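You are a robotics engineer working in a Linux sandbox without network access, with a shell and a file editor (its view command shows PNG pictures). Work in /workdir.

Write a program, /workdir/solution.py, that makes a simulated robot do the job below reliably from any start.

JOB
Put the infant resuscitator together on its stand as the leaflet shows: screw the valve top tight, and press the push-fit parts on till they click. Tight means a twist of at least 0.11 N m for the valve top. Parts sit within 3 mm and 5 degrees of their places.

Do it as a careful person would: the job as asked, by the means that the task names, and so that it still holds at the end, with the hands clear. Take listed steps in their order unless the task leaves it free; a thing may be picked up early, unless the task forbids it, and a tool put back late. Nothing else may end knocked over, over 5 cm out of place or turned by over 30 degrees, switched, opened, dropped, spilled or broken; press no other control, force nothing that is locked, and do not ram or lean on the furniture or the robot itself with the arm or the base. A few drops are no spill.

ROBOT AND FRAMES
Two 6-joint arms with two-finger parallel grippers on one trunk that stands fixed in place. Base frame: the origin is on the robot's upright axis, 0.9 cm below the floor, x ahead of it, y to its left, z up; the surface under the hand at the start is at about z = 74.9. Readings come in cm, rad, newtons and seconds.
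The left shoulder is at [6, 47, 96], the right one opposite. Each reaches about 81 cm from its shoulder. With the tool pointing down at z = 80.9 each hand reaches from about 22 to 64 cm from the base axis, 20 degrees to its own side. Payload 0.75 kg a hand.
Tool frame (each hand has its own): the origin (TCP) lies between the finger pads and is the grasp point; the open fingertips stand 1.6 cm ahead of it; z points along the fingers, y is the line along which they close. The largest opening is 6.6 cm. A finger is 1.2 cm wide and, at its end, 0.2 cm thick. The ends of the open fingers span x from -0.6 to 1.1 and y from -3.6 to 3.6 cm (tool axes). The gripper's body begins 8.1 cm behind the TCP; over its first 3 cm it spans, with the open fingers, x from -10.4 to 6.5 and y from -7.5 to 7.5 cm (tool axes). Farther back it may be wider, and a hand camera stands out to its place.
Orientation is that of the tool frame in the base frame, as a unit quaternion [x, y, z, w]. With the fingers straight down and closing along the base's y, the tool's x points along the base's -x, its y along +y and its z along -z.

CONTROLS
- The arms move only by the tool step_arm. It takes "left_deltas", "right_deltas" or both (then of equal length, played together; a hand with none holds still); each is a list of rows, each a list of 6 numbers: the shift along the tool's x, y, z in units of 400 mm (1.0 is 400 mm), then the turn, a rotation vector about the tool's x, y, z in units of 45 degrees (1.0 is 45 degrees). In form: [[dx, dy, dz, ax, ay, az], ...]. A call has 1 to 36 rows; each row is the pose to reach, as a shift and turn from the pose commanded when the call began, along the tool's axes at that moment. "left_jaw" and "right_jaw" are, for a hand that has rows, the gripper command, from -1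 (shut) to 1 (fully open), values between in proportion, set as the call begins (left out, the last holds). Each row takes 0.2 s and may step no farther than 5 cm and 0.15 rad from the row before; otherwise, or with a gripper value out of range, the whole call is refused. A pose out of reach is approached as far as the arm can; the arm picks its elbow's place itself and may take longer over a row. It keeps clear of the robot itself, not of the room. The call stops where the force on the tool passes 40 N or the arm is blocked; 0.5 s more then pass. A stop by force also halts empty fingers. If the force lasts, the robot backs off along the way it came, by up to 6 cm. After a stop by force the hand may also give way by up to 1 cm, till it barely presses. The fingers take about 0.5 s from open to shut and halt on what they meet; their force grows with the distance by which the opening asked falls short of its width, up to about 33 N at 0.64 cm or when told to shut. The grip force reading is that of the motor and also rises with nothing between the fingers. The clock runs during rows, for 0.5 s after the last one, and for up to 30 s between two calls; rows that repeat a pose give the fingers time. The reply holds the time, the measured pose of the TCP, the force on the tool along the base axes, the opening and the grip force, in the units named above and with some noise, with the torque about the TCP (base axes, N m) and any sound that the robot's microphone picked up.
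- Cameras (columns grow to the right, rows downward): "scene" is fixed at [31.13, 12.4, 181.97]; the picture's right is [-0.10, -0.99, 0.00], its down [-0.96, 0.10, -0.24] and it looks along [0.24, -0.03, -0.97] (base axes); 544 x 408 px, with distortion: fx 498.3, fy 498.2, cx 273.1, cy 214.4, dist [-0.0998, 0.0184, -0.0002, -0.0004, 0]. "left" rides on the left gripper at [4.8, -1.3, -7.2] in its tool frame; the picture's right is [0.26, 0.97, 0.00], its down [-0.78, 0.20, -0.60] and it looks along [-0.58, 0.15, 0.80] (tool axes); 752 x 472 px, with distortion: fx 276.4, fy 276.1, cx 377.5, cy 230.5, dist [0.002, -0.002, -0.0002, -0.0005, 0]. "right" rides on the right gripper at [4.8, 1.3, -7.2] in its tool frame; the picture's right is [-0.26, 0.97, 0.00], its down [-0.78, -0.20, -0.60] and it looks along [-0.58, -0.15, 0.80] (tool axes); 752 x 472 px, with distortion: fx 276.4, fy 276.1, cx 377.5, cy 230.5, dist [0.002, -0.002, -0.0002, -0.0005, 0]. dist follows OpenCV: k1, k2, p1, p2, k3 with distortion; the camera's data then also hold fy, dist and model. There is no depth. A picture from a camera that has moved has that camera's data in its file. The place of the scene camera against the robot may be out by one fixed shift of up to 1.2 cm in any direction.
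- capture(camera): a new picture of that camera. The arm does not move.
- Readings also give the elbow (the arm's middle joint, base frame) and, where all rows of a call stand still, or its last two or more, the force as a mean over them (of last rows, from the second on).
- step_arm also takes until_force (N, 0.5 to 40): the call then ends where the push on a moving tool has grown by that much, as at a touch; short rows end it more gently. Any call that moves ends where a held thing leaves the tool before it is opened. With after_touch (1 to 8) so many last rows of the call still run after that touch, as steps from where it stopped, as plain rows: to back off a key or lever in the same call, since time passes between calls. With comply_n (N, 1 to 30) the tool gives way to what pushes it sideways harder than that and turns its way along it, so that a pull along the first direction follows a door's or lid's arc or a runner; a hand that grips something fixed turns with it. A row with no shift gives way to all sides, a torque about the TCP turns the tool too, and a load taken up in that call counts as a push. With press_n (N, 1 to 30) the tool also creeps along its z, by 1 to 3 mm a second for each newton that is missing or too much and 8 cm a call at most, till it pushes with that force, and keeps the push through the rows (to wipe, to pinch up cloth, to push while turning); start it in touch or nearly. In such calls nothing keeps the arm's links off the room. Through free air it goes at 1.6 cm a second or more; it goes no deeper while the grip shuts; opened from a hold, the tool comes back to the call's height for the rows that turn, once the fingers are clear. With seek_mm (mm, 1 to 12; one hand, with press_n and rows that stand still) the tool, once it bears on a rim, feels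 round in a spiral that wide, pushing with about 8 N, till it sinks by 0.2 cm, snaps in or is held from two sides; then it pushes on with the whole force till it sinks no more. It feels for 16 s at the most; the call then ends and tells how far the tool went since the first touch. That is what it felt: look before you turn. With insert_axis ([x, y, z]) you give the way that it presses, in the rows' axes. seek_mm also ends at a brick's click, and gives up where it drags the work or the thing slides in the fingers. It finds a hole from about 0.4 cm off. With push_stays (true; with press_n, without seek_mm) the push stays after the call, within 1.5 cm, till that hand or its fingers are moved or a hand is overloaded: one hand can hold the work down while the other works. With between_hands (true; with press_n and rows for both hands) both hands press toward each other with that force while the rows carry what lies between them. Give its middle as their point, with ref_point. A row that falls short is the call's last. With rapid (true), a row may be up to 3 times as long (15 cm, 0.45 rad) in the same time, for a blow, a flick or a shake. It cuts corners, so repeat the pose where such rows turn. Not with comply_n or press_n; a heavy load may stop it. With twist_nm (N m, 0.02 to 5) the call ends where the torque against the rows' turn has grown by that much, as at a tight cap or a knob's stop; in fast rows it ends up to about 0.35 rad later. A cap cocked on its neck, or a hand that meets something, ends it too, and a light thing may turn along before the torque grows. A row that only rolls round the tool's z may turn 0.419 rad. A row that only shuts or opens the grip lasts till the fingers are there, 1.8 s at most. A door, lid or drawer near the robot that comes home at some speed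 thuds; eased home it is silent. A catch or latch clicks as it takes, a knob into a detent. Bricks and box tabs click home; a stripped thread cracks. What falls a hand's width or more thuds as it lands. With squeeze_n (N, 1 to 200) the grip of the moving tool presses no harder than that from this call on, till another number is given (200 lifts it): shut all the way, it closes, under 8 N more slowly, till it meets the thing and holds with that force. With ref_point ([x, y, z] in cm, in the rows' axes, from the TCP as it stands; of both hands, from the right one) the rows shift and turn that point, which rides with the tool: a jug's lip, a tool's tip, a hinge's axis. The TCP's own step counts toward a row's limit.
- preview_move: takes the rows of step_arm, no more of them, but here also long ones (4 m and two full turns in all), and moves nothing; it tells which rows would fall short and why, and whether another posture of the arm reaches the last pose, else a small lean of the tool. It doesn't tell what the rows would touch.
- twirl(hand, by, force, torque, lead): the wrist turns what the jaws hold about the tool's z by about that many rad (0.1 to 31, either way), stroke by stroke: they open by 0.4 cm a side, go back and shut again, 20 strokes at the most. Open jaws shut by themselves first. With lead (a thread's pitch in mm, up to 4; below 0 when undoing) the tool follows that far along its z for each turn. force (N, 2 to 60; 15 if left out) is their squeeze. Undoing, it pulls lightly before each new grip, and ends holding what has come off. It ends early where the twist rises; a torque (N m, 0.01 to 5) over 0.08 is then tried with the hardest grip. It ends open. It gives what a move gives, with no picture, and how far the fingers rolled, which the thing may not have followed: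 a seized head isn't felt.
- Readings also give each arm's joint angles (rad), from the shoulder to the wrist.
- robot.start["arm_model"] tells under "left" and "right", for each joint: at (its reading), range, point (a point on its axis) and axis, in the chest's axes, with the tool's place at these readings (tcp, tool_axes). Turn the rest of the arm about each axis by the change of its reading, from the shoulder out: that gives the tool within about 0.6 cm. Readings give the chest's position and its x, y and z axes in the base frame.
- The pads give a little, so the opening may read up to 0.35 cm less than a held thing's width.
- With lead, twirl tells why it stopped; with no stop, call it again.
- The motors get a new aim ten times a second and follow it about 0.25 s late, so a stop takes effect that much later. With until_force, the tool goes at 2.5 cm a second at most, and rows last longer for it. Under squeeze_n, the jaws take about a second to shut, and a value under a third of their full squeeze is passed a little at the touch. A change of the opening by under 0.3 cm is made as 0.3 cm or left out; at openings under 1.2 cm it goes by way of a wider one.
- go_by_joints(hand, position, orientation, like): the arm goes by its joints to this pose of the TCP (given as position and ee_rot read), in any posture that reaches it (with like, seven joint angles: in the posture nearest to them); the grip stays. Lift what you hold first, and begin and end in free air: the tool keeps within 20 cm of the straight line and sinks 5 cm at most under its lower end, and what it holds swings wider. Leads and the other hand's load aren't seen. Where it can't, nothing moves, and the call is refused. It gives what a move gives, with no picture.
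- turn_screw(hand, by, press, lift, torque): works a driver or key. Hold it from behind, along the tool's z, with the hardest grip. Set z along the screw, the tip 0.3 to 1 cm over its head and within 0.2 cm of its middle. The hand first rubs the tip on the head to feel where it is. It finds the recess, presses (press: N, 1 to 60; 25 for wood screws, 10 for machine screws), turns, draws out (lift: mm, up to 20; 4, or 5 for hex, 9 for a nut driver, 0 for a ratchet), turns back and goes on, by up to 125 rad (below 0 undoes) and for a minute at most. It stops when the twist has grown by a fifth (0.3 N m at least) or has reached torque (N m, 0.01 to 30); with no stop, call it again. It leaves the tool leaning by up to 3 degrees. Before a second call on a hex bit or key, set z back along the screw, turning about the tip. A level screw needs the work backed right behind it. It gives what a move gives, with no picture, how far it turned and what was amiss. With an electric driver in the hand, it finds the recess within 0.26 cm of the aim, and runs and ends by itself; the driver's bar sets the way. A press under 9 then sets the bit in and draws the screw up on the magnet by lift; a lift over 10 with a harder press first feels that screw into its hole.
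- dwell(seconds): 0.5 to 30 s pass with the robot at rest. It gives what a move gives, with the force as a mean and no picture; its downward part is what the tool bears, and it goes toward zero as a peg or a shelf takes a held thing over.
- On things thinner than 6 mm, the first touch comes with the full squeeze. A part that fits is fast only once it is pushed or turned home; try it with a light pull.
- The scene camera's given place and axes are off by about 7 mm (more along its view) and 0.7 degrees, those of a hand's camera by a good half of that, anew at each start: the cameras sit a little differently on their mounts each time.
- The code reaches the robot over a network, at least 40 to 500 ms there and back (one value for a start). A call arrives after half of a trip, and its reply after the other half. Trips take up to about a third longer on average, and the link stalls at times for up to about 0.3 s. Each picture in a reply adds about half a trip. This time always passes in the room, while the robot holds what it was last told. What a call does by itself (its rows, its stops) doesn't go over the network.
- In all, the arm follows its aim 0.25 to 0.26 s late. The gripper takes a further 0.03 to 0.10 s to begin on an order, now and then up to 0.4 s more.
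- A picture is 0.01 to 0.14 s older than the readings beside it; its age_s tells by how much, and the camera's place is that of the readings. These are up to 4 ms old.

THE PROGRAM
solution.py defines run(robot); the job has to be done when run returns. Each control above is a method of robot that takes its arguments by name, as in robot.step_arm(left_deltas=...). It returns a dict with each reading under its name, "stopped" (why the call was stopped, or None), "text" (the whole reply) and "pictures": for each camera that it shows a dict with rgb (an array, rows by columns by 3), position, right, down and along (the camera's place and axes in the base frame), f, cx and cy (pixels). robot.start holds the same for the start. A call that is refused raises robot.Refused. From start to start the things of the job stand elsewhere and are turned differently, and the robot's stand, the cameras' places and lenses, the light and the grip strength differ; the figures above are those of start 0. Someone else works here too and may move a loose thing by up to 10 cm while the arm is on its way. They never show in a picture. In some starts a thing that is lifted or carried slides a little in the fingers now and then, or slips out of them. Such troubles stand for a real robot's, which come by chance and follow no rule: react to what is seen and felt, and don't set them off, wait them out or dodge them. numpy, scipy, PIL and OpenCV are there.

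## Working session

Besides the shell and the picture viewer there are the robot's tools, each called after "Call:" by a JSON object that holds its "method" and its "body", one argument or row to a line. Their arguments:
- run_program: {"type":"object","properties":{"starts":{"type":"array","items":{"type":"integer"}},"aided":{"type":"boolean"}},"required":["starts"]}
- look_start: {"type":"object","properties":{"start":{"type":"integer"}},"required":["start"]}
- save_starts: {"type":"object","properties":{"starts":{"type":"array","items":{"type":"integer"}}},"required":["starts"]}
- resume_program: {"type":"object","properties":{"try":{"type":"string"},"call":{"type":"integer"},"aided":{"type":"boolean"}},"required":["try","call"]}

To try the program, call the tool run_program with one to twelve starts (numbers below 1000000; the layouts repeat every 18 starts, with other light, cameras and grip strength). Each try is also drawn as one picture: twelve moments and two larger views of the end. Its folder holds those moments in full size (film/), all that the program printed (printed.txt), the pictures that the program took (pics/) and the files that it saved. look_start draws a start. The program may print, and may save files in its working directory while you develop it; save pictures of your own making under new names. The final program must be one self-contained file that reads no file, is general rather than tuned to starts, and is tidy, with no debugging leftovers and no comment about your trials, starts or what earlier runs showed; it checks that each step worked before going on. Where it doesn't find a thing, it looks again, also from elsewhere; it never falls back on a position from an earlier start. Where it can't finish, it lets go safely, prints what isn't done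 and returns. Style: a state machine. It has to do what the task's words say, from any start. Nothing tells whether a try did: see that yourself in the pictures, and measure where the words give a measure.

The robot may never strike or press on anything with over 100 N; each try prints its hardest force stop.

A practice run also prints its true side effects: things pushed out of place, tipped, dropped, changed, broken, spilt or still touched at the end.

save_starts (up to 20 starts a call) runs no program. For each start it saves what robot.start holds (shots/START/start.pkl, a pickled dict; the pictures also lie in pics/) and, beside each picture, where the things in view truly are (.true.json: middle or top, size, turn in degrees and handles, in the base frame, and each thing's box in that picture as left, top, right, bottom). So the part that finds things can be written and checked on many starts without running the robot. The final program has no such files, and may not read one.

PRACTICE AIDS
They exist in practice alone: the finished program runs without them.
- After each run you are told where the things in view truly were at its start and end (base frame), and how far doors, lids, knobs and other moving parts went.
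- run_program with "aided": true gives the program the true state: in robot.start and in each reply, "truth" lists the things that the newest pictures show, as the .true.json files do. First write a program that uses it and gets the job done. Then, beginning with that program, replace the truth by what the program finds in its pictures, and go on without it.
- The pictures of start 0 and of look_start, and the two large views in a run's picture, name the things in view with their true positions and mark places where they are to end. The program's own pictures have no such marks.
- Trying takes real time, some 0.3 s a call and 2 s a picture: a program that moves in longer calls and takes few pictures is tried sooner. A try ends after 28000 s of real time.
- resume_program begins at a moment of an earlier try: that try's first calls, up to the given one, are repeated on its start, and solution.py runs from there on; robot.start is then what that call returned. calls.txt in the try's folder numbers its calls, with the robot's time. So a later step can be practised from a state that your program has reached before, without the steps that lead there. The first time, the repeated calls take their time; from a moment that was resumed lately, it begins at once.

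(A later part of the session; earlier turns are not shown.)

```bash
cd /workdir; cat src/a_geometry.py src/b_parts.py
```

```text
"""Puts the infant resuscitator together on its stand.

Lengths are in cm, angles in rad.  A pose is a 4 x 4 matrix; a small change of a pose is six numbers,
a shift and then a rotation vector.  The state machine is the class Job at the end of the file.
"""
import collections
import functools
import itertools
from dataclasses import dataclass

import cv2
import numpy as np
from scipy.optimize import linear_sum_assignment
from scipy.spatial import ConvexHull, cKDTree
from scipy.spatial.transform import Rotation


# ---------------------------------------------------------------------------------------------
# Geometry
# ---------------------------------------------------------------------------------------------

X, Y, Z = 0, 1, 2
UP = np.array([0.0, 0.0, 1.0])
norm = np.linalg.norm


def unit(v):
    v = np.asarray(v, float)
    return v / np.maximum(norm(v, axis=-1, keepdims=True), 1e-12)


def shift(x=0.0, y=0.0, z=0.0):
    """Pure shifts; arrays give arrays of poses."""
    by = np.stack(np.broadcast_arrays(x, y, z), -1)
    pose = np.tile(np.eye(4), by.shape[:-1] + (1, 1))
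    pose[..., :3, 3] = by
    return pose


def spin(axis, angle):
    """Pure turns about one of the axes; an array gives an array of poses."""
    i, j = (axis + 1) % 3, (axis + 2) % 3
    pose = np.zeros(np.shape(angle) + (4, 4))
    pose[..., axis, axis] = pose[..., 3, 3] = 1
    pose[..., i, i] = pose[..., j, j] = np.cos(angle)
    pose[..., j, i] = np.sin(angle)
    pose[..., i, j] = -pose[..., j, i]
    return pose


def inv(pose):
    back = np.eye(4)
    back[:3, :3] = pose[:3, :3].T
    back[:3, 3] = -pose[:3, 3] @ pose[:3, :3]
    return back


def put(pose, points):
    """Points given in a pose's frame, in the frame that the pose is given in."""
    return np.asarray(points, float) @ pose[:3, :3].T + pose[:3, 3]


def change(six):
    pose = np.eye(4)
    pose[:3, :3] = cv2.Rodrigues(np.array(six[3:], float))[0]
    pose[:3, 3] = six[:3]
    return pose


def between(a, b):
    """The change, in a's axes, that leads from pose a to pose b."""
    step = inv(a) @ b
    return np.r_[step[:3, 3], Rotation.from_matrix(step[:3, :3]).as_rotvec()]


def adjoint(pose):
    """Carries a small change from a pose's frame into the frame that the pose is given in."""
    x, y, z = pose[:3, 3]
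    out = np.zeros((6, 6))
    out[:3, :3] = out[3:, 3:] = pose[:3, :3]
    out[:3, 3:] = np.array([[0, -z, y], [z, 0, -x], [-y, x, 0]]) @ pose[:3, :3]
    return out


def raised(poses, by):
    """Tool poses moved as nearly upward as they can be without a step along the line of the jaws."""
    across = poses[..., :3, 1]
    return shift(*(by * unit(UP - across * across[..., 2:])).T) @ poses


def wrap(angle):
    return (angle + np.pi) % (2 * np.pi) - np.pi


def lean(pose):
    """The angle between a pose's z and the z of its frame."""
    return np.arccos(np.clip(pose[..., 2, 2], -1, 1))


def heading(pose):
    """How far a pose is turned about the z of its frame, going by its y."""
    return np.arctan2(-pose[..., 0, 1], pose[..., 1, 1])


def bearing(way):
    return np.arctan2(way[..., 1], way[..., 0])


def grid(*axes):
    """All combinations of the given values, as one flat array for each argument."""
    return [a.ravel() for a in np.meshgrid(*axes, indexing="ij")]


def strew(a, b, step, most=80):
    """Evenly spaced points on the line from a to b."""
    count = int(np.clip(round(norm(b - a) / step), 1, most))
    return a + np.outer((np.arange(count) + 0.5) / count, b - a)


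class Lathe:
    """A solid of revolution; its profile (radius, height) runs counter-clockwise round the material."""

    def __init__(self, profile, place=np.eye(4)):
        self.a = np.array(profile, float)
        self.b = np.roll(self.a, -1, 0)
        self.normals = unit(self.b - self.a)[:, ::-1] * [1, -1]
        self.place, self.back = place, np.linalg.inv(place)
        middle = (self.a[:, 1].min() + self.a[:, 1].max()) / 2
        self.centre, self.size = put(place, [0, 0, middle]), norm(self.a - [0, middle], axis=1).max()

    def edges(self, eye, step):
        """Points on the edges that face the eye, their directions, and which are on the silhouette."""
        x, y, height = put(self.back, eye)
        away, bearing = max(np.hypot(x, y), 1e-6), np.arctan2(y, x)
        found = []
        for a, b, before, after in zip(self.a, self.b, np.roll(self.normals, 1, 0), self.normals):
            r, z = a
            if r > 0:
                count = int(np.clip(2 * np.pi * r / step, 8, 120))
                t = bearing + (np.arange(count) + 0.5) * 2 * np.pi / count
                out = away * np.cos(t - bearing) - r
                first, second = (n[0] * out + n[1] * (height - z) > 0 for n in (before, after))
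                rim = (first != second) & (before[0] * after[1] > before[1] * after[0])
                keep = rim | (first & second & (before @ after < 0.85))
                c, s = np.cos(t[keep]), np.sin(t[keep])
                found.append(np.stack([r * c, r * s, z + 0 * c, -s, c, 0 * c, rim[keep]], 1))
            if abs(after[0]) > 1e-3 and r + b[0] > 0 and norm(b - a) > step / 2:
                grazing = (r - after[1] * (height - z) / after[0]) / away
                if abs(grazing) < 1:
                    line = strew(a, b, step)
                    for t in bearing + np.arccos(grazing) * np.array([1, -1]):
                        plane = np.array([[np.cos(t), np.sin(t), 0], [0, 0, 1]])
                        found.append(np.hstack([line @ plane, np.tile([*unit(b - a) @ plane, 1], (len(line), 1))]))
        found = np.vstack(found)
        return put(self.place, found[:, :3]), found[:, 3:6] @ self.place[:3, :3].T, found[:, 6] > 0

    def hides(self, points, eye):
        p = put(self.back, points)
        d = unit(put(self.back, eye) - p)
        dd, pd, pp = ((u[:, :2] * v[:, :2]).sum(1, keepdims=True) for u, v in ((d, d), (p, d), (p, p)))
        pz, dz = p[:, 2:], d[:, 2:]
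        flat = np.abs(self.normals[:, 0]) < 1e-3
        with np.errstate(all="ignore"):
            a, b = self.a[flat], self.b[flat]
            t = (a[:, 1] - pz) / dz
            r = np.sqrt(dd * t * t + 2 * pd * t + pp)
            hit = ((t > 0.03) & ((r - a[:, 0]) * (r - b[:, 0]) < 0)).any(1)
            a, b = self.a[~flat], self.b[~flat]
            slope = (b[:, 0] - a[:, 0]) / (b[:, 1] - a[:, 1])
            r0, r1 = a[:, 0] + slope * (pz - a[:, 1]), slope * dz
            qa, qb, qc = dd - r1 * r1, pd - r0 * r1, pp - r0 * r0
            root = np.sqrt(qb * qb - qa * qc)
            for t in ((root - qb) / qa, (-root - qb) / qa):
                z = pz + t * dz
                hit |= ((t > 0.03) & ((z - a[:, 1]) * (z - b[:, 1]) < 0)).any(1)
        return hit

    def skin(self, step):
        """Points all over the surface."""
        rings = []
        for r, z in np.vstack([self.a] + [strew(a, b, step) for a, b in zip(self.a, self.b)]):
            t = np.linspace(0, 2 * np.pi, int(2 * np.pi * r / step) + 1, endpoint=False)
            rings.append(np.stack([r * np.cos(t), r * np.sin(t), z + 0 * t], 1))
        return put(self.place, np.vstack(rings))


class Hull:
    """The convex solid round the given corners; it hides whatever comes within margin of it."""

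    def __init__(self, corners, margin=0.0):
        self.corners = np.array(corners, float)
        hull = ConvexHull(self.corners)
        self.planes, self.faces, self.margin = hull.equations, hull.simplices, margin
        self.joins = [(i, j, *np.delete(hull.simplices[i], k))
                      for i, near in enumerate(hull.neighbors) for k, j in enumerate(near)
                      if j > i and self.planes[i, :3] @ self.planes[j, :3] < 0.9999]
        self.centre = self.corners.mean(0)
        self.size = norm(self.corners - self.centre, axis=1).max() + margin

    def edges(self, eye, step):
        front = self.planes @ np.r_[eye, 1] > 0
        found = [np.zeros((0, 7))]
        for i, j, a, b in self.joins:
            if front[i] or front[j]:
                a, b = self.corners[a], self.corners[b]
                line = strew(a, b, step, 40)
                found.append(np.hstack([line, np.tile([*unit(b - a), front[i] != front[j]], (len(line), 1))]))
        found = np.vstack(found)
        return found[:, :3], found[:, 3:6], found[:, 6] > 0

    def hides(self, points, eye):
        rate = (eye - points) @ self.planes[:, :3].T
        t = (self.margin - points @ self.planes[:, :3].T - self.planes[:, 3]) / (rate + 1e-12)
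        enters, leaves = np.where(rate < 0, t, 0).max(1).clip(0), np.where(rate > 0, t, 1).min(1).clip(None, 1)
        return (leaves - enters) * norm(eye - points, axis=1) > 0.03

    def skin(self, step):
        points = [self.corners]
        for a, b, c in self.corners[self.faces]:
            u, v = grid(*(np.linspace(0, 1, int(norm(end - a) / step) + 2) for end in (b, c)))
            points.append((a + np.outer(u, b - a) + np.outer(v, c - a))[u + v < 1.001])
        return np.vstack(points)


def block(x, y, z, margin=0.0):
    return Hull(list(itertools.product(x, y, z)), margin)


def visible(points, eye, solids):
    """Which of the points the eye sees past the solids, all in one frame."""
    clear = np.ones(len(points), bool)
    rays = unit(points - eye)
    for solid in solids:
        offset = solid.centre - eye
        along = (rays @ offset).clip(0)
        near = clear & (offset @ offset - along ** 2 < solid.size ** 2)
        if near.any():
            clear[near] = ~solid.hides(points[near], eye)
    return clear


# ---------------------------------------------------------------------------------------------
# The things of the job
# ---------------------------------------------------------------------------------------------

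LYING = spin(Y, np.pi / 2)
DOWN = spin(Y, np.pi)                           # the tool pointing down, closing along y
TIP = np.array([0.26, 0.0, 1.6])                # midway between the fingertips, in the tool frame


def pointing(yaw, tilt):
    """The tool pointing down, then swung forward by tilt toward the bearing yaw."""
    return spin(Z, yaw) @ spin(Y, -np.asarray(tilt)) @ DOWN


@dataclass(eq=False)
class Grip:
    """How a part is held: across its axis, at a height above its foot where it is so wide."""
    height: float
    width: float
    opening: float
    soft: bool = False          # whether the fingers squash it to an oval
    bite: float = 0.0           # how far the fingertips reach past that place
    off: float = 0.0            # how far beside the axis, where a wall is pinched
    endwise: bool = False       # whether the jaws close along the axis instead

    def pose(self, yaw, tilt):
        """The tool's pose in the part's frame."""
        if self.endwise:
            return spin(Z, yaw) @ shift(z=self.height) @ LYING @ spin(Z, np.copysign(np.pi / 2, tilt)) @ shift(*self.bite * UP - TIP)
        corner = 0.0 if self.bite else 0.5 * np.abs(np.sin(tilt))
        ahead = 0.4 * self.off * np.sin(tilt)
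        return (spin(Z, yaw) @ shift(ahead, -self.off, self.height + corner) @ pointing(0, tilt)
                @ shift(*self.bite * UP - TIP))


@dataclass(eq=False)
class Kind:
    """A thing's shape, upright with its foot at the origin, and for a part how it is mounted."""
    name: str
    solids: list
    colour: list = None         # the ranges that its tint lies in
    grip: Grip = None
    fit: str = ""               # "push", "lay" or "screw"
    on: "Kind" = None           # what it is mounted on
    seat: np.ndarray = None     # its pose on that
    entry: float = 0.0          # the heights above the seat where the two begin to overlap,
    narrows: float = 0.0        # where they begin to fit closely
    drop: float = 0.0           # and down to which the fingers bring it
    ledge: tuple = None         # radius and height of a face that the fingertips can press on
    faces: int = 1              # 2 if it lies on its side as readily as it stands
    spares: tuple = ()          # other grips, for awkward places

    def __post_init__(self):
        self.skins = [solid.skin(np.clip(solid.size / 8, 0.4, 2.0)) for solid in self.solids]
        self.skin = np.vstack(self.skins)
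        self.centre = self.solids[0].centre
        self.size = norm(self.skin - self.centre, axis=1).max()
        self.round = len(self.solids) == 1
        self.rise = self.entry + 1.5 - self.drop
        self.rough = 0.3 if self.size > 12 else 0.015        # how far the shape may be off

    def squashed(self, across, width):
        squash = np.eye(4)
        squash[:3, :3] -= np.clip(1 - width / self.grip.width, 0, 0.6) * np.outer(across, across)
        return Kind(self.name, [Lathe(self.solids[0].a, squash)], self.colour)

    def rests(self):
        """For each face that it can lie on, the foot first: its poses on the ground, turned all round."""
        planes, downs = ConvexHull(self.skin - self.skin.mean(0)).equations, [-UP]
        for *down, depth in planes[(-planes[:, 3]).argsort()] if self.fit else []:
            stable = (planes @ np.r_[-depth * np.array(down), 1]).max() < 1e-3
            down = np.array([np.hypot(*down[:2]), 0, down[2]] if self.round else down)
            if stable and (downs @ down).max() < 0.95:
                downs.append(down)
        rests = []
        for x, y, z in downs:
            pose = spin(Y, np.arccos(np.clip(-z, -1, 1))) @ spin(Z, -np.arctan2(y, x))
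            pose = shift(*-put(pose, self.centre)[:2], max(-put(pose, self.skin)[:, 2].min(), 0)) @ pose
            turns = 1 if self.round and abs(z) > 0.999 else int(np.clip(8 * self.size, 24, 73))
            rests.append(spin(Z, np.arange(turns) * 2 * np.pi / turns) @ pose)
        return rests


STAND = Kind("stand", [
    Lathe([(1.47, 1.16), (1.97, 1.16), (1.97, 3.6), (1.47, 3.6)]),
    block((-7.2, 7.2), (-7.2, 7.2), (0, 1.16))],
    [(-0.25, 0.25), (-0.3, 0.3), (-9, -0.5)],
    Grip(2.3, 0.7, 2.6, off=1.5))
SOCKET = Kind("socket", STAND.solids[:1], STAND.colour)
HOUSING = Kind("intake housing", [
    Lathe([(0, 0), (1.27, 0), (1.27, 2.32), (2.17, 2.32), (2.17, 3.47), (1.57, 3.47), (1.57, 4.41), (0.21, 4.41),
           (0.21, 5.95), (0, 5.95)])],
    [(-0.25, 0.03), (-0.02, 0.2), (-1.7, -0.15)],
    Grip(2.6, 4.4, 6.4), "lay", STAND, shift(z=1.28), entry=2.35, narrows=2.35, ledge=(1.0, 4.41))
DISC = Kind("intake disc", [
    Lathe([(0.24, 0), (1.4, 0), (1.4, 0.16), (0.6, 0.16), (0.6, 1.15), (0.24, 1.15)])],
    [(-0.1, 0.33), (-9, -0.22), (-1.5, 9)],
    Grip(0.4, 1.18, 3.6, soft=True), "lay", HOUSING, shift(z=4.5), entry=1.5, narrows=1.5, ledge=(1.05, 0.16))
BAG = Kind("bag", [
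    Lathe([(0, 5), (1.79, 5), (1.79, 0), (2.0, 0), (2.0, 1.39), (2.56, 2.3), (2.92, 3.3), (3.09, 4.4), (3.08, 8.1),
           (3.02, 9.2), (2.78, 10.2), (1.96, 11.34), (1.96, 11.72), (1.57, 11.72), (1.57, 12.82), (0, 12.82)])],
    [(-0.25, -0.06), (-0.02, 0.16), (-0.9, 9)],
    Grip(6.5, 6.02, 6.6, soft=True, bite=1.0), "push", HOUSING, shift(z=3.52), entry=2.5, narrows=1.0,
    ledge=(1.35, 12.82), faces=2, spares=tuple(Grip(height, 6.02, 6.6, soft=True, bite=0.6) for height in (4.3, 6.5, 8.7)))
BODY = Kind("valve body", [
    Lathe([(0, 0), (2.0, 0), (2.0, 2.91), (1.76, 2.91), (1.76, 3.88), (1.53, 3.88), (1.53, 3.44), (0, 3.44)]),
    Lathe([(0, 1.51), (1.0, 1.51), (1.0, 2.6), (0.7, 2.6), (0.7, 3.41), (0, 3.41)], shift(x=5.0)),
    block((1.8, 5.0), (-0.55, 0.55), (1.44, 2.34))],
    [(-9, -0.22), (0.22, 9), (-1.3, 0.1)],
    Grip(1.6, 4.0, 6.2), "push", BAG, shift(z=11.75), entry=1.2, narrows=1.2, ledge=(0.7, 3.44))
LIP = Kind("lip valve", [
    Lathe([(0, 0), (1.4, 0), (1.4, 0.19), (0.75, 0.19), (0.75, 1.61), (0.2, 2.45), (0, 2.45)])],
    [(0.15, 9), (-9, 0.1), (-1.4, 9)],
    Grip(0.75, 1.47, 3.8, soft=True), "lay", BODY, shift(z=3.46), entry=0.5, narrows=0.5)
TOP = Kind("valve top", [
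    Lathe([(0.78, 0), (2.22, 0), (2.22, 1.31), (1.04, 1.31), (1.04, 4.94), (0.78, 4.94)])],
    [(-0.12, 0.15), (-0.35, 0.05), (-0.9, 0.1)],
    Grip(0.35, 4.45, 6.4), "screw", BODY, shift(z=2.98), entry=3.0, narrows=1.05, drop=0.5)
RING = Kind("membrane ring", [
    Lathe([(1.17, 0), (1.9, 0), (1.9, 0.1), (1.43, 0.1), (1.43, 1.06), (1.17, 1.06)])],
    [(-9, -0.24), (-9, 0.07), (-1.5, 0)],
    Grip(0.55, 0.4, 1.8, off=1.25), "lay", TOP, shift(z=1.35), entry=3.6, narrows=3.6, drop=3.15, ledge=(1.7, 0.1))
DIVERTER = Kind("exhaust diverter", [
    Lathe([(1.12, 1.4), (2.0, 1.4), (2.0, 0), (2.25, 0), (2.25, 1.6), (1.12, 1.6)]),
    Lathe([(0, 2.1), (0.69, 2.1), (0.69, 3.39), (0, 3.39)], shift(z=0.71) @ LYING)],
    [(-0.15, 0.05), (-0.08, 0.14), (-0.4, 9)],
    Grip(0.4, 4.5, 6.4), "push", TOP, shift(z=1.45), entry=3.6, narrows=2.2, ledge=(1.75, 1.6))
MASK = Kind("face mask", [
    Lathe([(1.24, 0), (1.51, 0), (1.51, 1.48), (2.43, 2.5), (2.8, 3.23), (2.8, 3.68), (2.55, 4), (2.08, 4),
           (1.77, 3.68), (1.77, 3.2), (1.24, 1.9)])],
    [(-0.42, -0.15), (0.02, 0.22), (-1.1, 9)],
    Grip(2.6, 5.55, 6.6, soft=True), "push", TOP, shift(z=3.1), entry=1.9, narrows=1.8, ledge=(2.3, 4.0))
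LIMITER = Kind("pressure limiter", [
    Lathe([(0, 1.2), (0.78, 1.2), (0.78, 0), (1.02, 0), (1.03, 2.34), (0.37, 2.34), (0.37, 2.8), (0, 2.8)])],
    [(0.25, 9), (-0.7, 9), (-1.3, 9)],
    Grip(1.4, 2.05, 3.4, bite=0.4), "push", BODY, shift(5.0, 0, 2.57), entry=0.85, narrows=0.85,
    ledge=(0.75, 2.34), faces=2, spares=(Grip(1.4, 2.8, 4.2, bite=0.55, endwise=True),))
LEAFLET_ORDER = [HOUSING, DISC, BAG, BODY, LIP, TOP, RING, DIVERTER, MASK, LIMITER]

MAT = 0.8                       # the height of a tray's floor
TRAY = Kind("tray", [block((-11.6, 11.6), (-10.6, 10.6), (0, MAT))]
            + [block((11.6 * s, 12 * s), (-10.3, 10.3), (0, 1.4)) for s in (-1, 1)]
            + [block((-11.3, 11.3), (10.6 * s, 11 * s), (0, 1.4)) for s in (-1, 1)],
            [(-0.55, -0.18), (0.13, 0.35), (-0.6, 9)])
LEAFLET = Kind("leaflet", [Hull([(x, y, z) for x, z in ((-9.65, 0), (4.2, 26.5), (9.65, 0)) for y in (-21, 21)])])
LEAFLET_RULES = (0, 0.335, 0.625, 0.915, 1)     # how far up its face the edges and printed lines run
```

```bash
cd /workdir; cat > dev/cfg.py <<'EOF'
from harness import *
RESUME=None
def stop(job,name): return name=='recover' and job.tries['recover',len(job.to_do)]>3
EOF
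sed -i 's/^def bearing(way):/def azimuth(way):/' src/a_geometry.py; grep -n "bearing(" src/*.py; cat src/h_job.py | head -330
```

```text
src/f_world.py:334:            if self.arm.drive([self.bearing(shift(z=above) @ pose, -force * UP, point)] * 3):
src/f_world.py:338:    def bearing(self, pose, force, point=TIP):
src/f_world.py:347:        self.arm.glide(self.bearing(self.pose, -1.5 * UP))
src/h_job.py:215:        hand.arm.glide(hand.bearing(start, 4 * UP))
src/h_job.py:218:            if hand.arm.glide(hand.bearing(pose, 4 * UP + 4 * unit(way)) + extra, 6):
src/h_job.py:337:        turn = heading(lying) - bearing(spots[which] - hand.arm.shoulder)
src/h_job.py:339:            cost += np.abs(wrap(turn - heading(seat) + bearing(seat[:3, 3] - hand.arm.shoulder)))
src/h_job.py:523:        aim = hand.bearing(hand.pose, -3 * UP)


# ---------------------------------------------------------------------------------------------
# The job
# ---------------------------------------------------------------------------------------------

YAWS = np.radians(np.arange(0, 360, 10))
TILTS = np.radians(np.arange(-180, 180, 5))
ROLL = np.eye(6)[5]
# Where a hand surveys the table from: how far ahead and outward, and its turn inward and tilt.
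LOOKOUTS = [(25, 30, 0, -0.15), (36, 18, 0.5, 0.1), (42, 28, 0, 0.05), (48, 34, 0, 0.25), (36, 42, -0.15, 0)]
TIGHT = 0.2                     # N m as the motor reads it; the wrist's own friction is about 0.03 of that
SLID = [0.25, 0.05, 0.25, 0.05, 0.12, 0.05]                      # how far a part may have shifted in the fingers
BY_THE_SIDE = Grip(1.45, 4.0, 5.4, bite=0.5)                     # on the valve body, clear of the bag and the thread


class Job:
    """A state machine: each state is a method that does one step, checks it and returns the next state.

    survey > calibrate > choose_spot (> pull_stand), then for each part in the leaflet's order
    approach (> search) > pick > carry (> put_down) > align > insert > release > check, where a push
    fit adds push (> press_home) and the valve top adds steady > screw; at last square_up > finish.
    Trouble in any state leads to recover, and too much of it to give_up.
    """

    def __init__(self, robot):
        self.link = Link(robot)
        self.world = World(self.link)
        self.things, self.hands = self.world.things, self.world.hands
        self.to_do = list(LEAFLET_ORDER)
        self.tries = collections.Counter()
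        self.hand, self.grip, self.seat, self.spot = self.hands[0], None, None, None
        self.tight = False

    def run(self, state):
        while state:
            state = self.step(state)

    def step(self, state):
        try:
            return state()
        except Trouble as trouble:
            print(f"{state.__name__}: {trouble}")
            return self.recover if self.may_try("recover", 10) and not isinstance(trouble, Hopeless) else self.give_up

    def may_try(self, what, times):
        """Counts an attempt at something, for the part that is being mounted."""
        self.tries[what, len(self.to_do)] += 1
        return self.tries[what, len(self.to_do)] <= times

    # What the states share

    @property
    def kind(self):
        return self.to_do[0] if self.to_do else None

    @property
    def part(self):
        return self.things.get(self.kind)

    @property
    def held(self):
        return self.part and self.part.parent is self.hand

    @property
    def fast(self):
        """Whether the part has clicked home or is screwed tight."""
        return {"push": self.link.clicks > 0, "screw": self.tight, "lay": False}[self.kind.fit]

    @property
    def tower(self):
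        return [self.things[kind] for kind in [STAND] + LEAFLET_ORDER if kind not in self.to_do]

    def astray(self):
        """The part's pose on its seat."""
        return inv(self.seat) @ self.part.pose_on(self.things[self.kind.on])

    def height(self):
        return self.astray()[2, 3]

    def foot(self):
        """The held part's foot in the tool's frame."""
        return self.part.pose_on(self.hand)[:3, 3]

    def goal(self, height):
        """The tool's pose that puts the held part so far above its seat."""
        return self.things[self.kind.on].pose @ self.seat @ shift(z=height) @ inv(self.part.pose_on(self.hand))

    def sees(self, hand, thing, *others):
        picture = hand.look()
        for other in others:
            self.world.measure(picture, other)
        return self.world.measure(picture, thing).seen

    def shake_tower(self):
        """The tower stands loosely in the socket, so it may lean and turn whenever it is touched."""
        if HOUSING not in self.to_do:
            self.things[HOUSING].loosen([0.05, 0.05, 0.03, 0.008, 0.008, FIXED if BODY in self.to_do else 0.1])

    def watch(self):
        """Measures the part and the top of the tower with both hands' cameras; tells if the part was seen."""
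        return any([self.sees(hand, self.part, *self.tower[-5:]) for hand in (self.hand.other, self.hand)])

    def holds(self):
        """Whether the part is still felt or seen between the fingers; if it is seen, it is measured there."""
        gap = self.hand.arm.gap
        if gap < min(0.3 * self.grip.width - 0.15, 0.5):
            return False
        for spread in (0.3, 1.0, 3.0):
            self.part.loosen(spread * np.array(SLID))
            if self.sees(self.hand, self.part):
                return True
        return gap > 0.18

    def reach(self, hand, thing, held, q, opening):
        """Brings the open fingers down round a thing, making sure on the way that it is still there."""
        hand.travel(hand.arm.ik(raised(thing.pose @ held, 5), q), jaw=opening)
        for rise in (5, 2):
            if rise < 5:
                hand.line(raised(thing.pose @ held, rise))
            if not self.sees(hand, thing):
                raise Trouble(f"the {thing.kind.name} is no longer where it was")
        hand.correct(raised(thing.pose @ held, 2), tolerance=0.12)
        hand.arrive(thing.pose @ held)

    # Getting ready

    def sweep(self):
        """A search in new pictures: from the scene camera and from each free hand, a little elsewhere every time."""
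        if not self.may_try("search", 7):
            raise Hopeless("there is nowhere else to look")
        count = self.tries["search", len(self.to_do)] - 1
        aside = shift(*(count > 0) * spin(Z, 2.4 * count)[:2, 0] * [3, 7])
        for hand in self.hands:
            hand.park()
        pictures = [self.world.look("scene")]
        for hand in [self.hand.other] if self.held else self.hands:
            for x, y, turn, tilt in LOOKOUTS:
                q = hand.arm.ik(aside @ shift(x, hand.outward * y, 109) @ pointing(-hand.outward * turn, tilt), hand.rest)
                if Space(hand).clearance(q, OPEN) > 2:
                    hand.travel(q.clip(hand.arm.low + 0.08, hand.arm.high - 0.08), jaw=OPEN)
                    pictures.append(hand.look())
            hand.park()
        return Search(self.world, pictures)

    def survey(self):
        for hand in self.hands:
            hand.arm.anchor()
            self.world.measure_fingers(hand.look(), hand)
            hand.arm.follow([hand.rest])
        return self.search

    def search(self):
        self.sweep().find_all(self.to_do)
        if not self.part:
            return self.search
        return self.calibrate if self.kind is HOUSING else self.approach

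    def calibrate(self):
        """Looks at the stand from several sides, which shows how the arms' readings err."""
        stand = self.things[STAND]
        for hand in self.hands:
            seen = 0
            for distance, elevation, bearing in ((24, 0.7, 0.7), (22, 0.7, -0.7), (18, 1.3, 0)):
                hand.view(stand.centre, distance, elevation, bearing)
                seen += self.sees(hand, stand, *self.world.near(hand.pose[:3, 3], 25, stand))
            hand.park()
            if seen < 2:
                raise Trouble("the stand is no longer where it was")
        return self.choose_spot

    def choose_spot(self):
        """Finds a free place for the stand where a hand can stand upright above the valve top."""
        stand = self.things[STAND]
        here = stand.centre[:2]
        spots = here + np.stack(grid(np.arange(-24, 25), np.arange(-24, 25)), 1)
        spots = spots[norm(spots - here, axis=1).argsort()]
        left, right = (norm(spots - hand.arm.shoulder[:2], axis=1) for hand in self.hands)
        cost = (0.3 * (left - 60).clip(0) ** 2 + 0.3 * (right - 58).clip(0) ** 2
                + 4 * (np.minimum(left, right) - 54).clip(0) ** 2 + 0.3 * norm(spots - here, axis=1))
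        others = [thing for thing in self.world.everything if thing is not stand]
        others = cKDTree(np.vstack([put(thing.pose, thing.kind.skin)[:, :2] for thing in others]))
        plate = put(stand.pose, STAND.skin[(np.abs(STAND.skin).max(1) > 7) & (STAND.skin[:, 2] < 0.1)])[:, :2] - here
        room = min(others.query(plate + here)[0].min() - 0.1, 1.5)
        i = next(i for i in cost.argsort() if i == 0 or (
            self.world.inland(plate + spots[i]).min() > 1
            and others.query(plate + np.linspace(here, spots[i], 12)[:, None], distance_upper_bound=2)[0].min() > room))
        dbg(here, spots[i], left[i], right[i], cost[0], cost[i])
        if cost[0] - cost[i] < 15 or not self.may_try("pull", 3):
            return self.approach
        self.spot = spots[i]
        return self.pull_stand

    def pull_stand(self):
        """Takes the stand by the wall of its socket and slides it, bearing some of its weight."""
        stand, grip = self.things[STAND], STAND.grip
        way = np.r_[self.spot - stand.centre[:2], 0]
        yaw, tilt = grid(YAWS, np.radians(np.arange(0, 41, 5)))
        holds = grip.pose(yaw, tilt)
        plans = []
        for hand in self.hands:
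            space = Space(hand, [stand])
            q, cost = space.from_above(stand.pose @ holds, grip.opening, 5)
            cost += space.cost(hand.arm.ik(shift(*way) @ stand.pose @ holds, q), grip.opening) + 2 * tilt ** 2
            lever = abs(np.cross(stand.centre - hand.arm.shoulder, unit(way))[2])
            plans.append((cost.min() + lever / 60, hand, holds[cost.argmin()], q[cost.argmin()]))
        cost, hand, held, q = min(plans, key=lambda plan: plan[0])
        if np.isinf(cost):
            return self.approach
        self.hand = hand
        self.reach(hand, stand, held, q, grip.opening)
        hand.arm.set_jaw(0)
        start, extra = hand.pose, np.zeros(6)
        hand.arm.urge = np.array([0, -1, -1, 0, 0, 0])
        hand.arm.glide(hand.bearing(start, 4 * UP))
        for share in [*np.linspace(0, 1, int(norm(way) / 2.5) + 2)[1:], 1, 1]:
            pose = shift(*way * share) @ start
            if hand.arm.glide(hand.bearing(pose, 4 * UP + 4 * unit(way)) + extra, 6):
                break
            extra[0] = np.clip(extra[0] + 0.7 * (hand.arm.ik(pose, q) - hand.q)[0], -0.08, 0.08)
        hand.relax()
        hand.arm.set_jaw(grip.opening)
        moved = shift(*(put(hand.pose, TIP) - put(start, TIP))[:2])
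        self.world.note(STAND, moved @ stand.pose, 1.0)
        hand.line(shift(z=5) @ hand.pose)
        self.find_stand(hand)
        return self.choose_spot

    def find_stand(self, hand):
        stand = self.things[STAND]
        hand.view(stand.centre, 22, 0.8)
        picture = hand.look()
        if not (self.world.measure(picture, stand).seen
                or self.world.measure(picture, self.world.note(STAND, stand.pose, 2.0)).seen):
            self.sweep().find_stand()
        hand.park()

    # Fetching a part

    def approach(self):
        """Takes a close look at the part and at what lies round it, and another if it is not where it was."""
        if not self.part:
            return self.search
        was, count = self.part.centre, self.tries["look", len(self.to_do)]
        self.hand = hand = min(self.hands, key=lambda hand: norm(was - hand.arm.shoulder))
        hand.other.park()
        hand.view(was, 16 + self.kind.size, 1.0, 0.7 * np.sin(2.1 * count))
        around = self.world.near(was, 18, *self.tower)
        Search(self.world, [hand.look()]).find_again([thing for thing in around if thing.parent is self.world.table])
        if self.part and norm(self.part.centre - was) < 0.8:
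            return self.pick
        self.world.false_leads[self.kind].append(was)
        return self.approach if self.may_try("look", 30) and count % 3 < 2 else self.search

    def seats(self):
        """The poses that the part may end in, one for each turn about the tower's axis that the leaflet allows."""
        base = self.things[self.kind.on].pose @ self.kind.seat
        if self.kind is BODY:
            yaws = heading(self.things[STAND].pose) + np.arange(4) * np.pi / 2
            x, y, _ = self.hands[1].arm.shoulder - base[:3, 3]
            yaws = yaws[np.abs(wrap(yaws - np.arctan2(y, x))) < 0.9]
        elif self.kind is DIVERTER:
            yaws = heading(self.things[BODY].pose) + np.array([np.pi])
        else:
            yaws = YAWS
        return base @ spin(Z, yaws - heading(base))

    def plan_hold(self, hand, grip):
        """The cost, tool pose and posture of the best way to hold the part, both to take it and to mount it."""
        kind, pose = self.kind, self.part.pose
        step = 10 if abs(pose[2, 2]) > 0.9 else 5
        yaw, tilt = grid(np.radians(np.arange(0, 360, step)) + np.arctan2(pose[2, 1], pose[2, 0]), TILTS)
        holds = grip.pose(yaw, tilt)
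        slant = np.abs((pose @ holds)[:, 2, 1])
        fair = (slant < 0.66) & (lean(pose @ holds) > np.pi - 1.1)
        holds, tilt = holds[fair], tilt[fair]
        q, cost = Space(hand, [self.part], bare=self.part).from_above(pose @ holds, grip.opening, 5)
        if np.isinf(cost).all():
            return np.inf, None, None
        space, mounting = Space(hand, [self.part]), np.full(len(holds), np.inf)
        if not kind.round:
            mounting = np.min([space.from_above(seat @ holds, grip.opening, kind.rise)[1] for seat in self.seats()], 0)
        elif not grip.endwise:
            for each in np.unique(tilt[np.isfinite(cost)]):
                poses = shift(z=kind.drop) @ self.seats() @ grip.pose(0, each)
                mounting[tilt == each] = space.from_above(poses, grip.opening, kind.rise)[1].min()
        cost += np.minimum(mounting + 0.5 * np.sin(tilt) ** 2, 10 + 5 * np.abs(tilt)) + 4 * slant[fair]
        dbg('hold', hand.side, cost.min(), np.degrees(tilt[cost.argmin()]), slant[fair][cost.argmin()], q[cost.argmin()])
        return cost.min(), holds[cost.argmin()], q[cost.argmin()]

    def pick(self):
        part = self.part
        for hand, grip in itertools.product((self.hand, self.hand.other), (self.kind.grip, *self.kind.spares)):
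            cost, held, q = self.plan_hold(hand, grip)
            if np.isfinite(cost):
                break
        else:
            raise Trouble(f"the {self.kind.name} cannot be taken where it is")
        self.hand, self.grip = hand, grip
        hand.other.park()
        self.reach(hand, part, held, q, grip.opening)
        hand.arm.shut()
        pose = part.pose_on(hand)
        part.settle(hand, shift(y=grip.off - put(pose, grip.height * UP)[1]) @ pose, 0.5 * np.array(SLID))
        hand.line(raised(hand.pose, 5))
        if not self.holds():
            raise Trouble(f"the {self.kind.name} did not come along")
        return self.carry

    def carry(self):
        """Brings the part above its seat, and the other hand's camera beside it."""
        hand, kind, part = self.hand, self.kind, self.part
        seats = self.seats()
        poses = shift(z=kind.drop) @ seats @ inv(part.pose_on(hand))
        q, cost = Space(hand, [part]).from_above(poses, self.grip.width + 1, kind.rise)
        if np.isinf(cost.min()) or self.grip.endwise:
            return self.put_down
        self.seat, low = inv(self.things[kind.on].pose) @ seats[cost.argmin()], q[cost.argmin()]
        high = hand.arm.ik(self.goal(kind.drop + kind.rise), low)
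        hand.travel(high)
        hand.other.view(put(seats[0], kind.entry * UP), 15, 0.4, also=[(low, OPEN), (high, OPEN)])
        return self.align

    def put_down(self):
        """Sets the part down on a free spot, turned as nearly as it is to be mounted, to take it afresh."""
        hand, part = self.hand, self.part
        hand.other.park()
        spots = self.world.free_spots(hand, self.kind.size + 3)[:6]
        which, yaw, tilt = grid(range(len(spots)), YAWS[::2], np.radians(np.arange(-60, 61, 5)))
        held = part.pose_on(hand)
```

```bash
cd /workdir; sed -n 331,620p src/h_job.py
```

```text
        lying = pointing(yaw, tilt) @ held
        lying[:, :3, 3] = spots[which] - lying[:, :3, :3] @ self.kind.centre
        lying[:, 2, 3] = spots[which, 2] + 0.25 - (lying[:, 2, :3] @ self.kind.skin.T).min(1)
        poses = lying @ inv(held)
        q, cost = Space(hand, [part]).from_above(poses, self.grip.opening, 4)
        seat = self.seats()[0]
        turn = heading(lying) - bearing(spots[which] - hand.arm.shoulder)
        if not self.kind.round:
            cost += np.abs(wrap(turn - heading(seat) + bearing(seat[:3, 3] - hand.arm.shoulder)))
        best = (cost + 5 * lean(lying)).argmin()
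        if np.isinf(cost[best]) or not self.may_try("put down", 6):
            raise Trouble(f"there is no place to set the {self.kind.name} down")
        hand.travel(hand.arm.ik(raised(poses[best], 4), q[best]))
        hand.arrive(poses[best])
        hand.arm.set_jaw(self.grip.opening)
        self.world.let_fall(part)
        hand.withdraw()
        return self.approach

    # Mounting it

    def align(self):
        hand, kind = self.hand, self.kind
        if not self.holds():
            raise Trouble(f"the {kind.name} has left the fingers")
        self.shake_tower()
        if not any([self.world.measure(picture, thing).seen for picture in [hand.other.look()] for thing in self.tower]):
            raise Trouble("the stand is no longer where it was")
        if not kind.round:
            self.part.loosen(0.3 * np.array(SLID) + np.r_[0, 0, 0, 0.12 * np.abs(self.part.pose_on(hand)[:3, 2])])
        self.watch()
        hand.line(self.goal(kind.entry + 0.7), 0.15)
        self.watch()
        return self.insert

    def lower(self, depth, beside):
        """Lowers the part in short steps, keeping it over its seat, until it is so deep or bears on something."""
        hand, stalls = self.hand, 0
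        while self.height() > depth + 0.1 and stalls < 3:
            height = self.height()
            threading = abs(height - self.kind.narrows - 0.2) < 0.6
            if not stalls:
                hand.correct(beside @ self.goal(height), self.foot(), 0.06 if threading else 0.15, free=False)
            step = min(0.3 if threading else 0.6, height - depth + 0.1) + 0.12 * stalls
            hand.line(beside @ self.goal(height - step), 0.1, free=False)
            stalls = stalls + 1 if self.height() > height - 0.06 else 0
            dbg('lower', stalls, self.astray()[:3, 3], hand.arm.gap, self.link.reply[hand.side + '_ft_force'][2])

    def insert(self):
        """Lowers the part onto its seat; where it catches on a rim, it is lifted and aimed a little aside."""
        hand, kind = self.hand, self.kind
        count = self.tries["insert", len(self.to_do)]
        beside = shift(*spin(Z, 2.4 * count)[:2, 0] * 0.035 * np.sqrt(max(count - 1, 0)))
        for depth in sorted({max(kind.narrows - 0.5, kind.drop), kind.drop}, reverse=True):
            self.lower(depth, beside)
            self.shake_tower()
            if not self.holds():
                raise Trouble(f"the {kind.name} has left the fingers")
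            self.watch()
            dbg('seen', self.astray()[:3, 3], np.degrees(lean(self.astray())))
            if self.height() > min(depth + 1.1, kind.narrows - 0.22) or lean(self.astray()) > 0.2:
                hand.line(shift(z=kind.entry + 1.0 - self.height()) @ hand.pose, 0.15)
                if not self.may_try("insert", 20):
                    raise Trouble(f"the {kind.name} does not go on")
                return self.carry if count % 3 == 2 or lean(self.astray()) > 0.1 else self.align
        return {"push": self.push, "screw": self.steady, "lay": self.release}[kind.fit]

    def push(self):
        """Pushes the part home, as hard as it can be pushed without sliding in the fingers."""
        hand = self.hand
        hand.press(self.goal(0), self.foot(), 0.55 * hand.arm.grip_force)
        return self.release

    def release(self):
        hand, kind = self.hand, self.kind
        hand.relax()
        hand.arm.set_jaw(kind.grip.opening)
        self.part.settle(self.things[kind.on], self.seat, [0.1, 0.1, 0.3, 0.05, 0.05, FIXED if kind.round else 0.1])
        hand.withdraw()
        return self.check

    def check(self):
        """Goes on to the next part only if this one is seen in its place and has clicked, where it should."""
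        kind = self.kind
        self.things[STAND].loosen([0.1, 0.1, 0.01, 0.001, 0.001, 0.01])
        self.shake_tower()
        seen = self.watch()
        if not seen and not self.fast:
            self.hand.view(self.part.centre, 16, 0.7)
            seen = self.sees(self.hand, self.part) or self.world.measure_above(self.hand.look(), self.part)
        seated = norm(self.astray()[:3, 3]) < 0.28 and lean(self.astray()) < 0.08
        dbg('CHECK', kind.name, seen, self.fast, self.astray()[:3, 3], np.degrees(lean(self.astray())), np.degrees(heading(self.astray())), truth(kind))
        if self.fast or (seen and seated and kind.fit == "lay"):
            self.to_do.pop(0)
            self.link.clicks = self.world.whim = 0
            return self.approach if self.to_do else self.square_up
        if not seen:
            self.world.forget(kind)
            raise Trouble(f"the {kind.name} did not stay on")
        if kind.fit == "screw" and self.height() < kind.narrows - 0.2:
            return self.hold_body
        if kind.ledge and self.height() < kind.narrows - 0.2 and self.may_try("press", 4):
            return self.press_home
        if not self.may_try("take off", 4):
            raise Trouble(f"the {kind.name} does not go home")
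        return self.approach

    def press_home(self):
        """Presses on the part from above with both fingertips."""
        hand, part, (radius, height) = self.hand, self.part, self.kind.ledge
        hand.other.park()
        opening = max(2 * radius - 0.2, 0)
        yaw, tilt = grid(YAWS, np.radians(np.arange(-55, 56, 5)))
        presses = shift(z=height + 0.5) @ pointing(yaw, tilt) @ shift(-TIP[0] - 0.4 * np.sign(tilt), 0, -TIP[2])
        q, cost = Space(hand).from_above(part.pose @ presses, opening, 5)
        best = (cost + tilt ** 2).argmin()
        if np.isinf(cost[best]):
            raise Trouble(f"the {self.kind.name} cannot be pressed from above")
        self.reach(hand, part, presses[best], q[best], opening)
        hand.press(shift(z=-0.5) @ part.pose @ presses[best], TIP, 34 if self.kind.fit == "push" else 6)
        hand.line(shift(z=2) @ hand.pose)
        hand.withdraw()
        return self.check

    def steady(self):
        """The hand that is farther off takes the valve body from the side, so that it cannot turn along."""
        body = self.things[BODY]
        self.hand.press(self.goal(0), self.foot(), 6)
        self.hand.relax()
        self.hand.arm.set_jaw(TOP.grip.opening)
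        self.part.loosen([0.05, 0.05, 0.1, 0.02, 0.02, FIXED], body)
        self.hand, helper = sorted(self.hands, key=lambda hand: norm(body.centre - hand.arm.shoulder))
        return self.hold_body

    def upright_on_top(self):
        """The posture, with the wrist not rolled, that holds the valve top most nearly along its axis."""
        arm, foot = self.hand.arm, self.part.pose[:3, 3]
        x, y, _ = foot - arm.shoulder
        poses = pointing(np.arctan2(y, x), np.radians(np.arange(60))) @ shift(z=-TIP[2])
        q = arm.ik(shift(*foot + TOP.grip.height * UP) @ poses, self.hand.rest)
        return q[(self.hand.room(q)[:, 2] > 0).argmax()]

    def hold_body(self):
        hand, helper, body = self.hand, self.hand.other, self.things[BODY]
        upright = self.upright_on_top()
        if norm(hand.pose[:3, 3] - self.part.centre) > 3:
            helper.withdraw()
            helper.park()
            hand.travel(hand.arm.ik(hand.arm.fk(upright) @ shift(5, 0, -1), upright), jaw=TOP.grip.opening)
            self.sees(hand, self.part, body)
            hand.line(hand.arm.fk(self.upright_on_top()))
        rolls = [(upright + roll * ROLL, OPEN) for roll in np.arange(-3, 3.1, 0.4)]
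        yaw, tilt, side = grid(YAWS, np.radians(np.arange(75, 121, 5)), (-1, 1))
        holds = BY_THE_SIDE.pose(yaw, tilt * side)
        poses = body.pose @ holds
        q, cost = Space(helper, also=rolls).postures(poses, BY_THE_SIDE.opening, *(poses @ shift(z=z) for z in (-2, -4, -6)))
        if np.isinf(cost.min()):
            raise Trouble("the valve body cannot be held")
        held, q = holds[cost.argmin()], q[cost.argmin()]
        helper.travel(helper.arm.ik(body.pose @ held @ shift(z=-6), q), jaw=BY_THE_SIDE.opening)
        self.shake_tower()
        for back in (2.5, 0):
            if not self.sees(helper, body):
                raise Trouble("the valve body is no longer where it was")
            helper.line(body.pose @ held @ shift(z=-back), 0.2)
        helper.arrive(body.pose @ held)
        helper.arm.shut()
        if abs(helper.arm.gap - BY_THE_SIDE.width) > 0.6:
            raise Trouble("the fingers missed the valve body")
        return self.screw

    def twist(self, more):
        replies = [self.link.reply] + [self.link.call("dwell", seconds=0.5) for _ in range(more)]
        return np.mean([reply[self.hand.side + "_torque"][2] for reply in replies])

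    def screw(self):
        """One stroke of the wrist, or less if the twist shows that the valve top is tight."""
        hand, arm, top = self.hand, self.hand.arm, self.part
        if not self.may_try("stroke", 12):
            raise Trouble("the valve top does not get tight")
        arm.set_jaw(TOP.grip.opening)
        top.settle(self.things[BODY], shift(z=self.height()) @ self.seat, [0.03, 0.03, 0.2, 0.01, 0.01, FIXED])
        q = hand.as_read(arm.ik(raised(hand.pose, 0.4), hand.q))
        arm.follow([q, q * (1 - ROLL) - 2.75 * ROLL])
        self.shake_tower()
        self.watch()
        pose = arm.fk(self.upright_on_top() * (1 - ROLL) + hand.q * ROLL)
        hand.arrive(pose, TIP * UP)
        arm.shut(20)
        dbg('stroke', self.astray()[:3, 3], np.degrees(np.pi - lean(pose)), truth(TOP), truth(BODY))
        if abs(arm.gap - TOP.grip.width) > 0.5:
            raise Trouble("the fingers missed the valve top")
        aim = hand.bearing(hand.pose, -3 * UP)
        for angle in np.arange(0.3, 5.5, 0.3):
            if arm.drive([aim + angle * ROLL] * 2):
                break
            if self.twist(0) > TIGHT - 0.03 and self.twist(5) > TIGHT:
                dbg('tight', angle, self.twist(5), self.height())
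                self.tight = self.height() < 0.35
                if self.tight:
                    return self.let_go
        return self.screw

    def let_go(self):
        """The other hand lets go of the valve body, after pressing it home again if it has popped loose."""
        helper = self.hand.other
        self.hand.relax()
        if self.link.clicks < 0:
            helper.press(helper.pose, TIP, 26)
        helper.relax()
        helper.arm.set_jaw(BY_THE_SIDE.opening)
        helper.line(helper.pose @ shift(z=-6))
        return self.release

    # Ending

    def square_up(self):
        """Turns the whole resuscitator in the socket until its side arm is square to the stand, as in the leaflet."""
        hand, body = self.hand, self.things[BODY]
        hand.other.park()
        askew = wrap(4 * (heading(body.pose) - heading(self.things[STAND].pose))) / 4
        dbg('askew', np.degrees(askew), truth(BODY), truth(STAND))
        if abs(askew) < 0.05 or not self.may_try("square up", 2):
            return self.finish
        limiter, grip = self.things[LIMITER], LIMITER.grip
        holds = grip.pose(*grid(YAWS, TILTS[np.abs(TILTS) < 1.6]))
        q, cost = Space(hand, [limiter]).from_above(limiter.pose @ holds, grip.opening, 5)
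        if np.isinf(cost.min()):
            return self.finish
        self.reach(hand, limiter, holds[cost.argmin()], q[cost.argmin()], grip.opening)
        hand.arm.set_jaw(0, 6)
        hand.line(body.pose @ spin(Z, -askew) @ inv(body.pose) @ hand.pose, 0.1)
        hand.arm.set_jaw(grip.opening)
        housing = self.things[HOUSING]
        housing.settle(housing.parent, housing.pose_on(housing.parent) @ spin(Z, -askew), [0.1, 0.1, 0.05, 0.01, 0.01, 0.1])
        hand.withdraw()
        hand.view(body.centre, 18, 0.6)
        self.sees(hand, *self.tower)
        return self.square_up

    def finish(self):
        for hand in (self.hand, self.hand.other):
            hand.park()
        print("The resuscitator is put together.")

    def recover(self):
        """Gets the hands clear, keeping hold of the part if it is still held, and looks where the stand is."""
        self.world.whim = min(self.world.whim + 1, 3)
        for hand in self.hands:
            hand.arm.anchor()
        if self.held and self.fast:
            return self.release
        if self.held and not self.holds():
            self.world.forget(self.kind)
        for hand in [self.hand.other] if self.held else self.hands:
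            hand.get_clear()
        if STAND not in self.things:
            return self.search
        self.find_stand(self.hand.other)
        if not self.to_do:
            return self.square_up
        if self.part and self.part.parent in self.tower:
            return self.check
        return self.carry if self.held else self.calibrate if self.kind is HOUSING else self.approach

    def give_up(self):
        steps = [self.put_down] if self.held else []
        self.tries.clear()
        for step in steps + [hand.get_clear for hand in self.hands]:
            try:
                step()
            except Trouble as trouble:
                print(f"give_up: {trouble}")
        print("Not done:", ", ".join(f"mounting the {kind.name}" for kind in self.to_do) or "squaring up")


def run(robot):
    job = Job(robot)
    job.run(job.survey)
```

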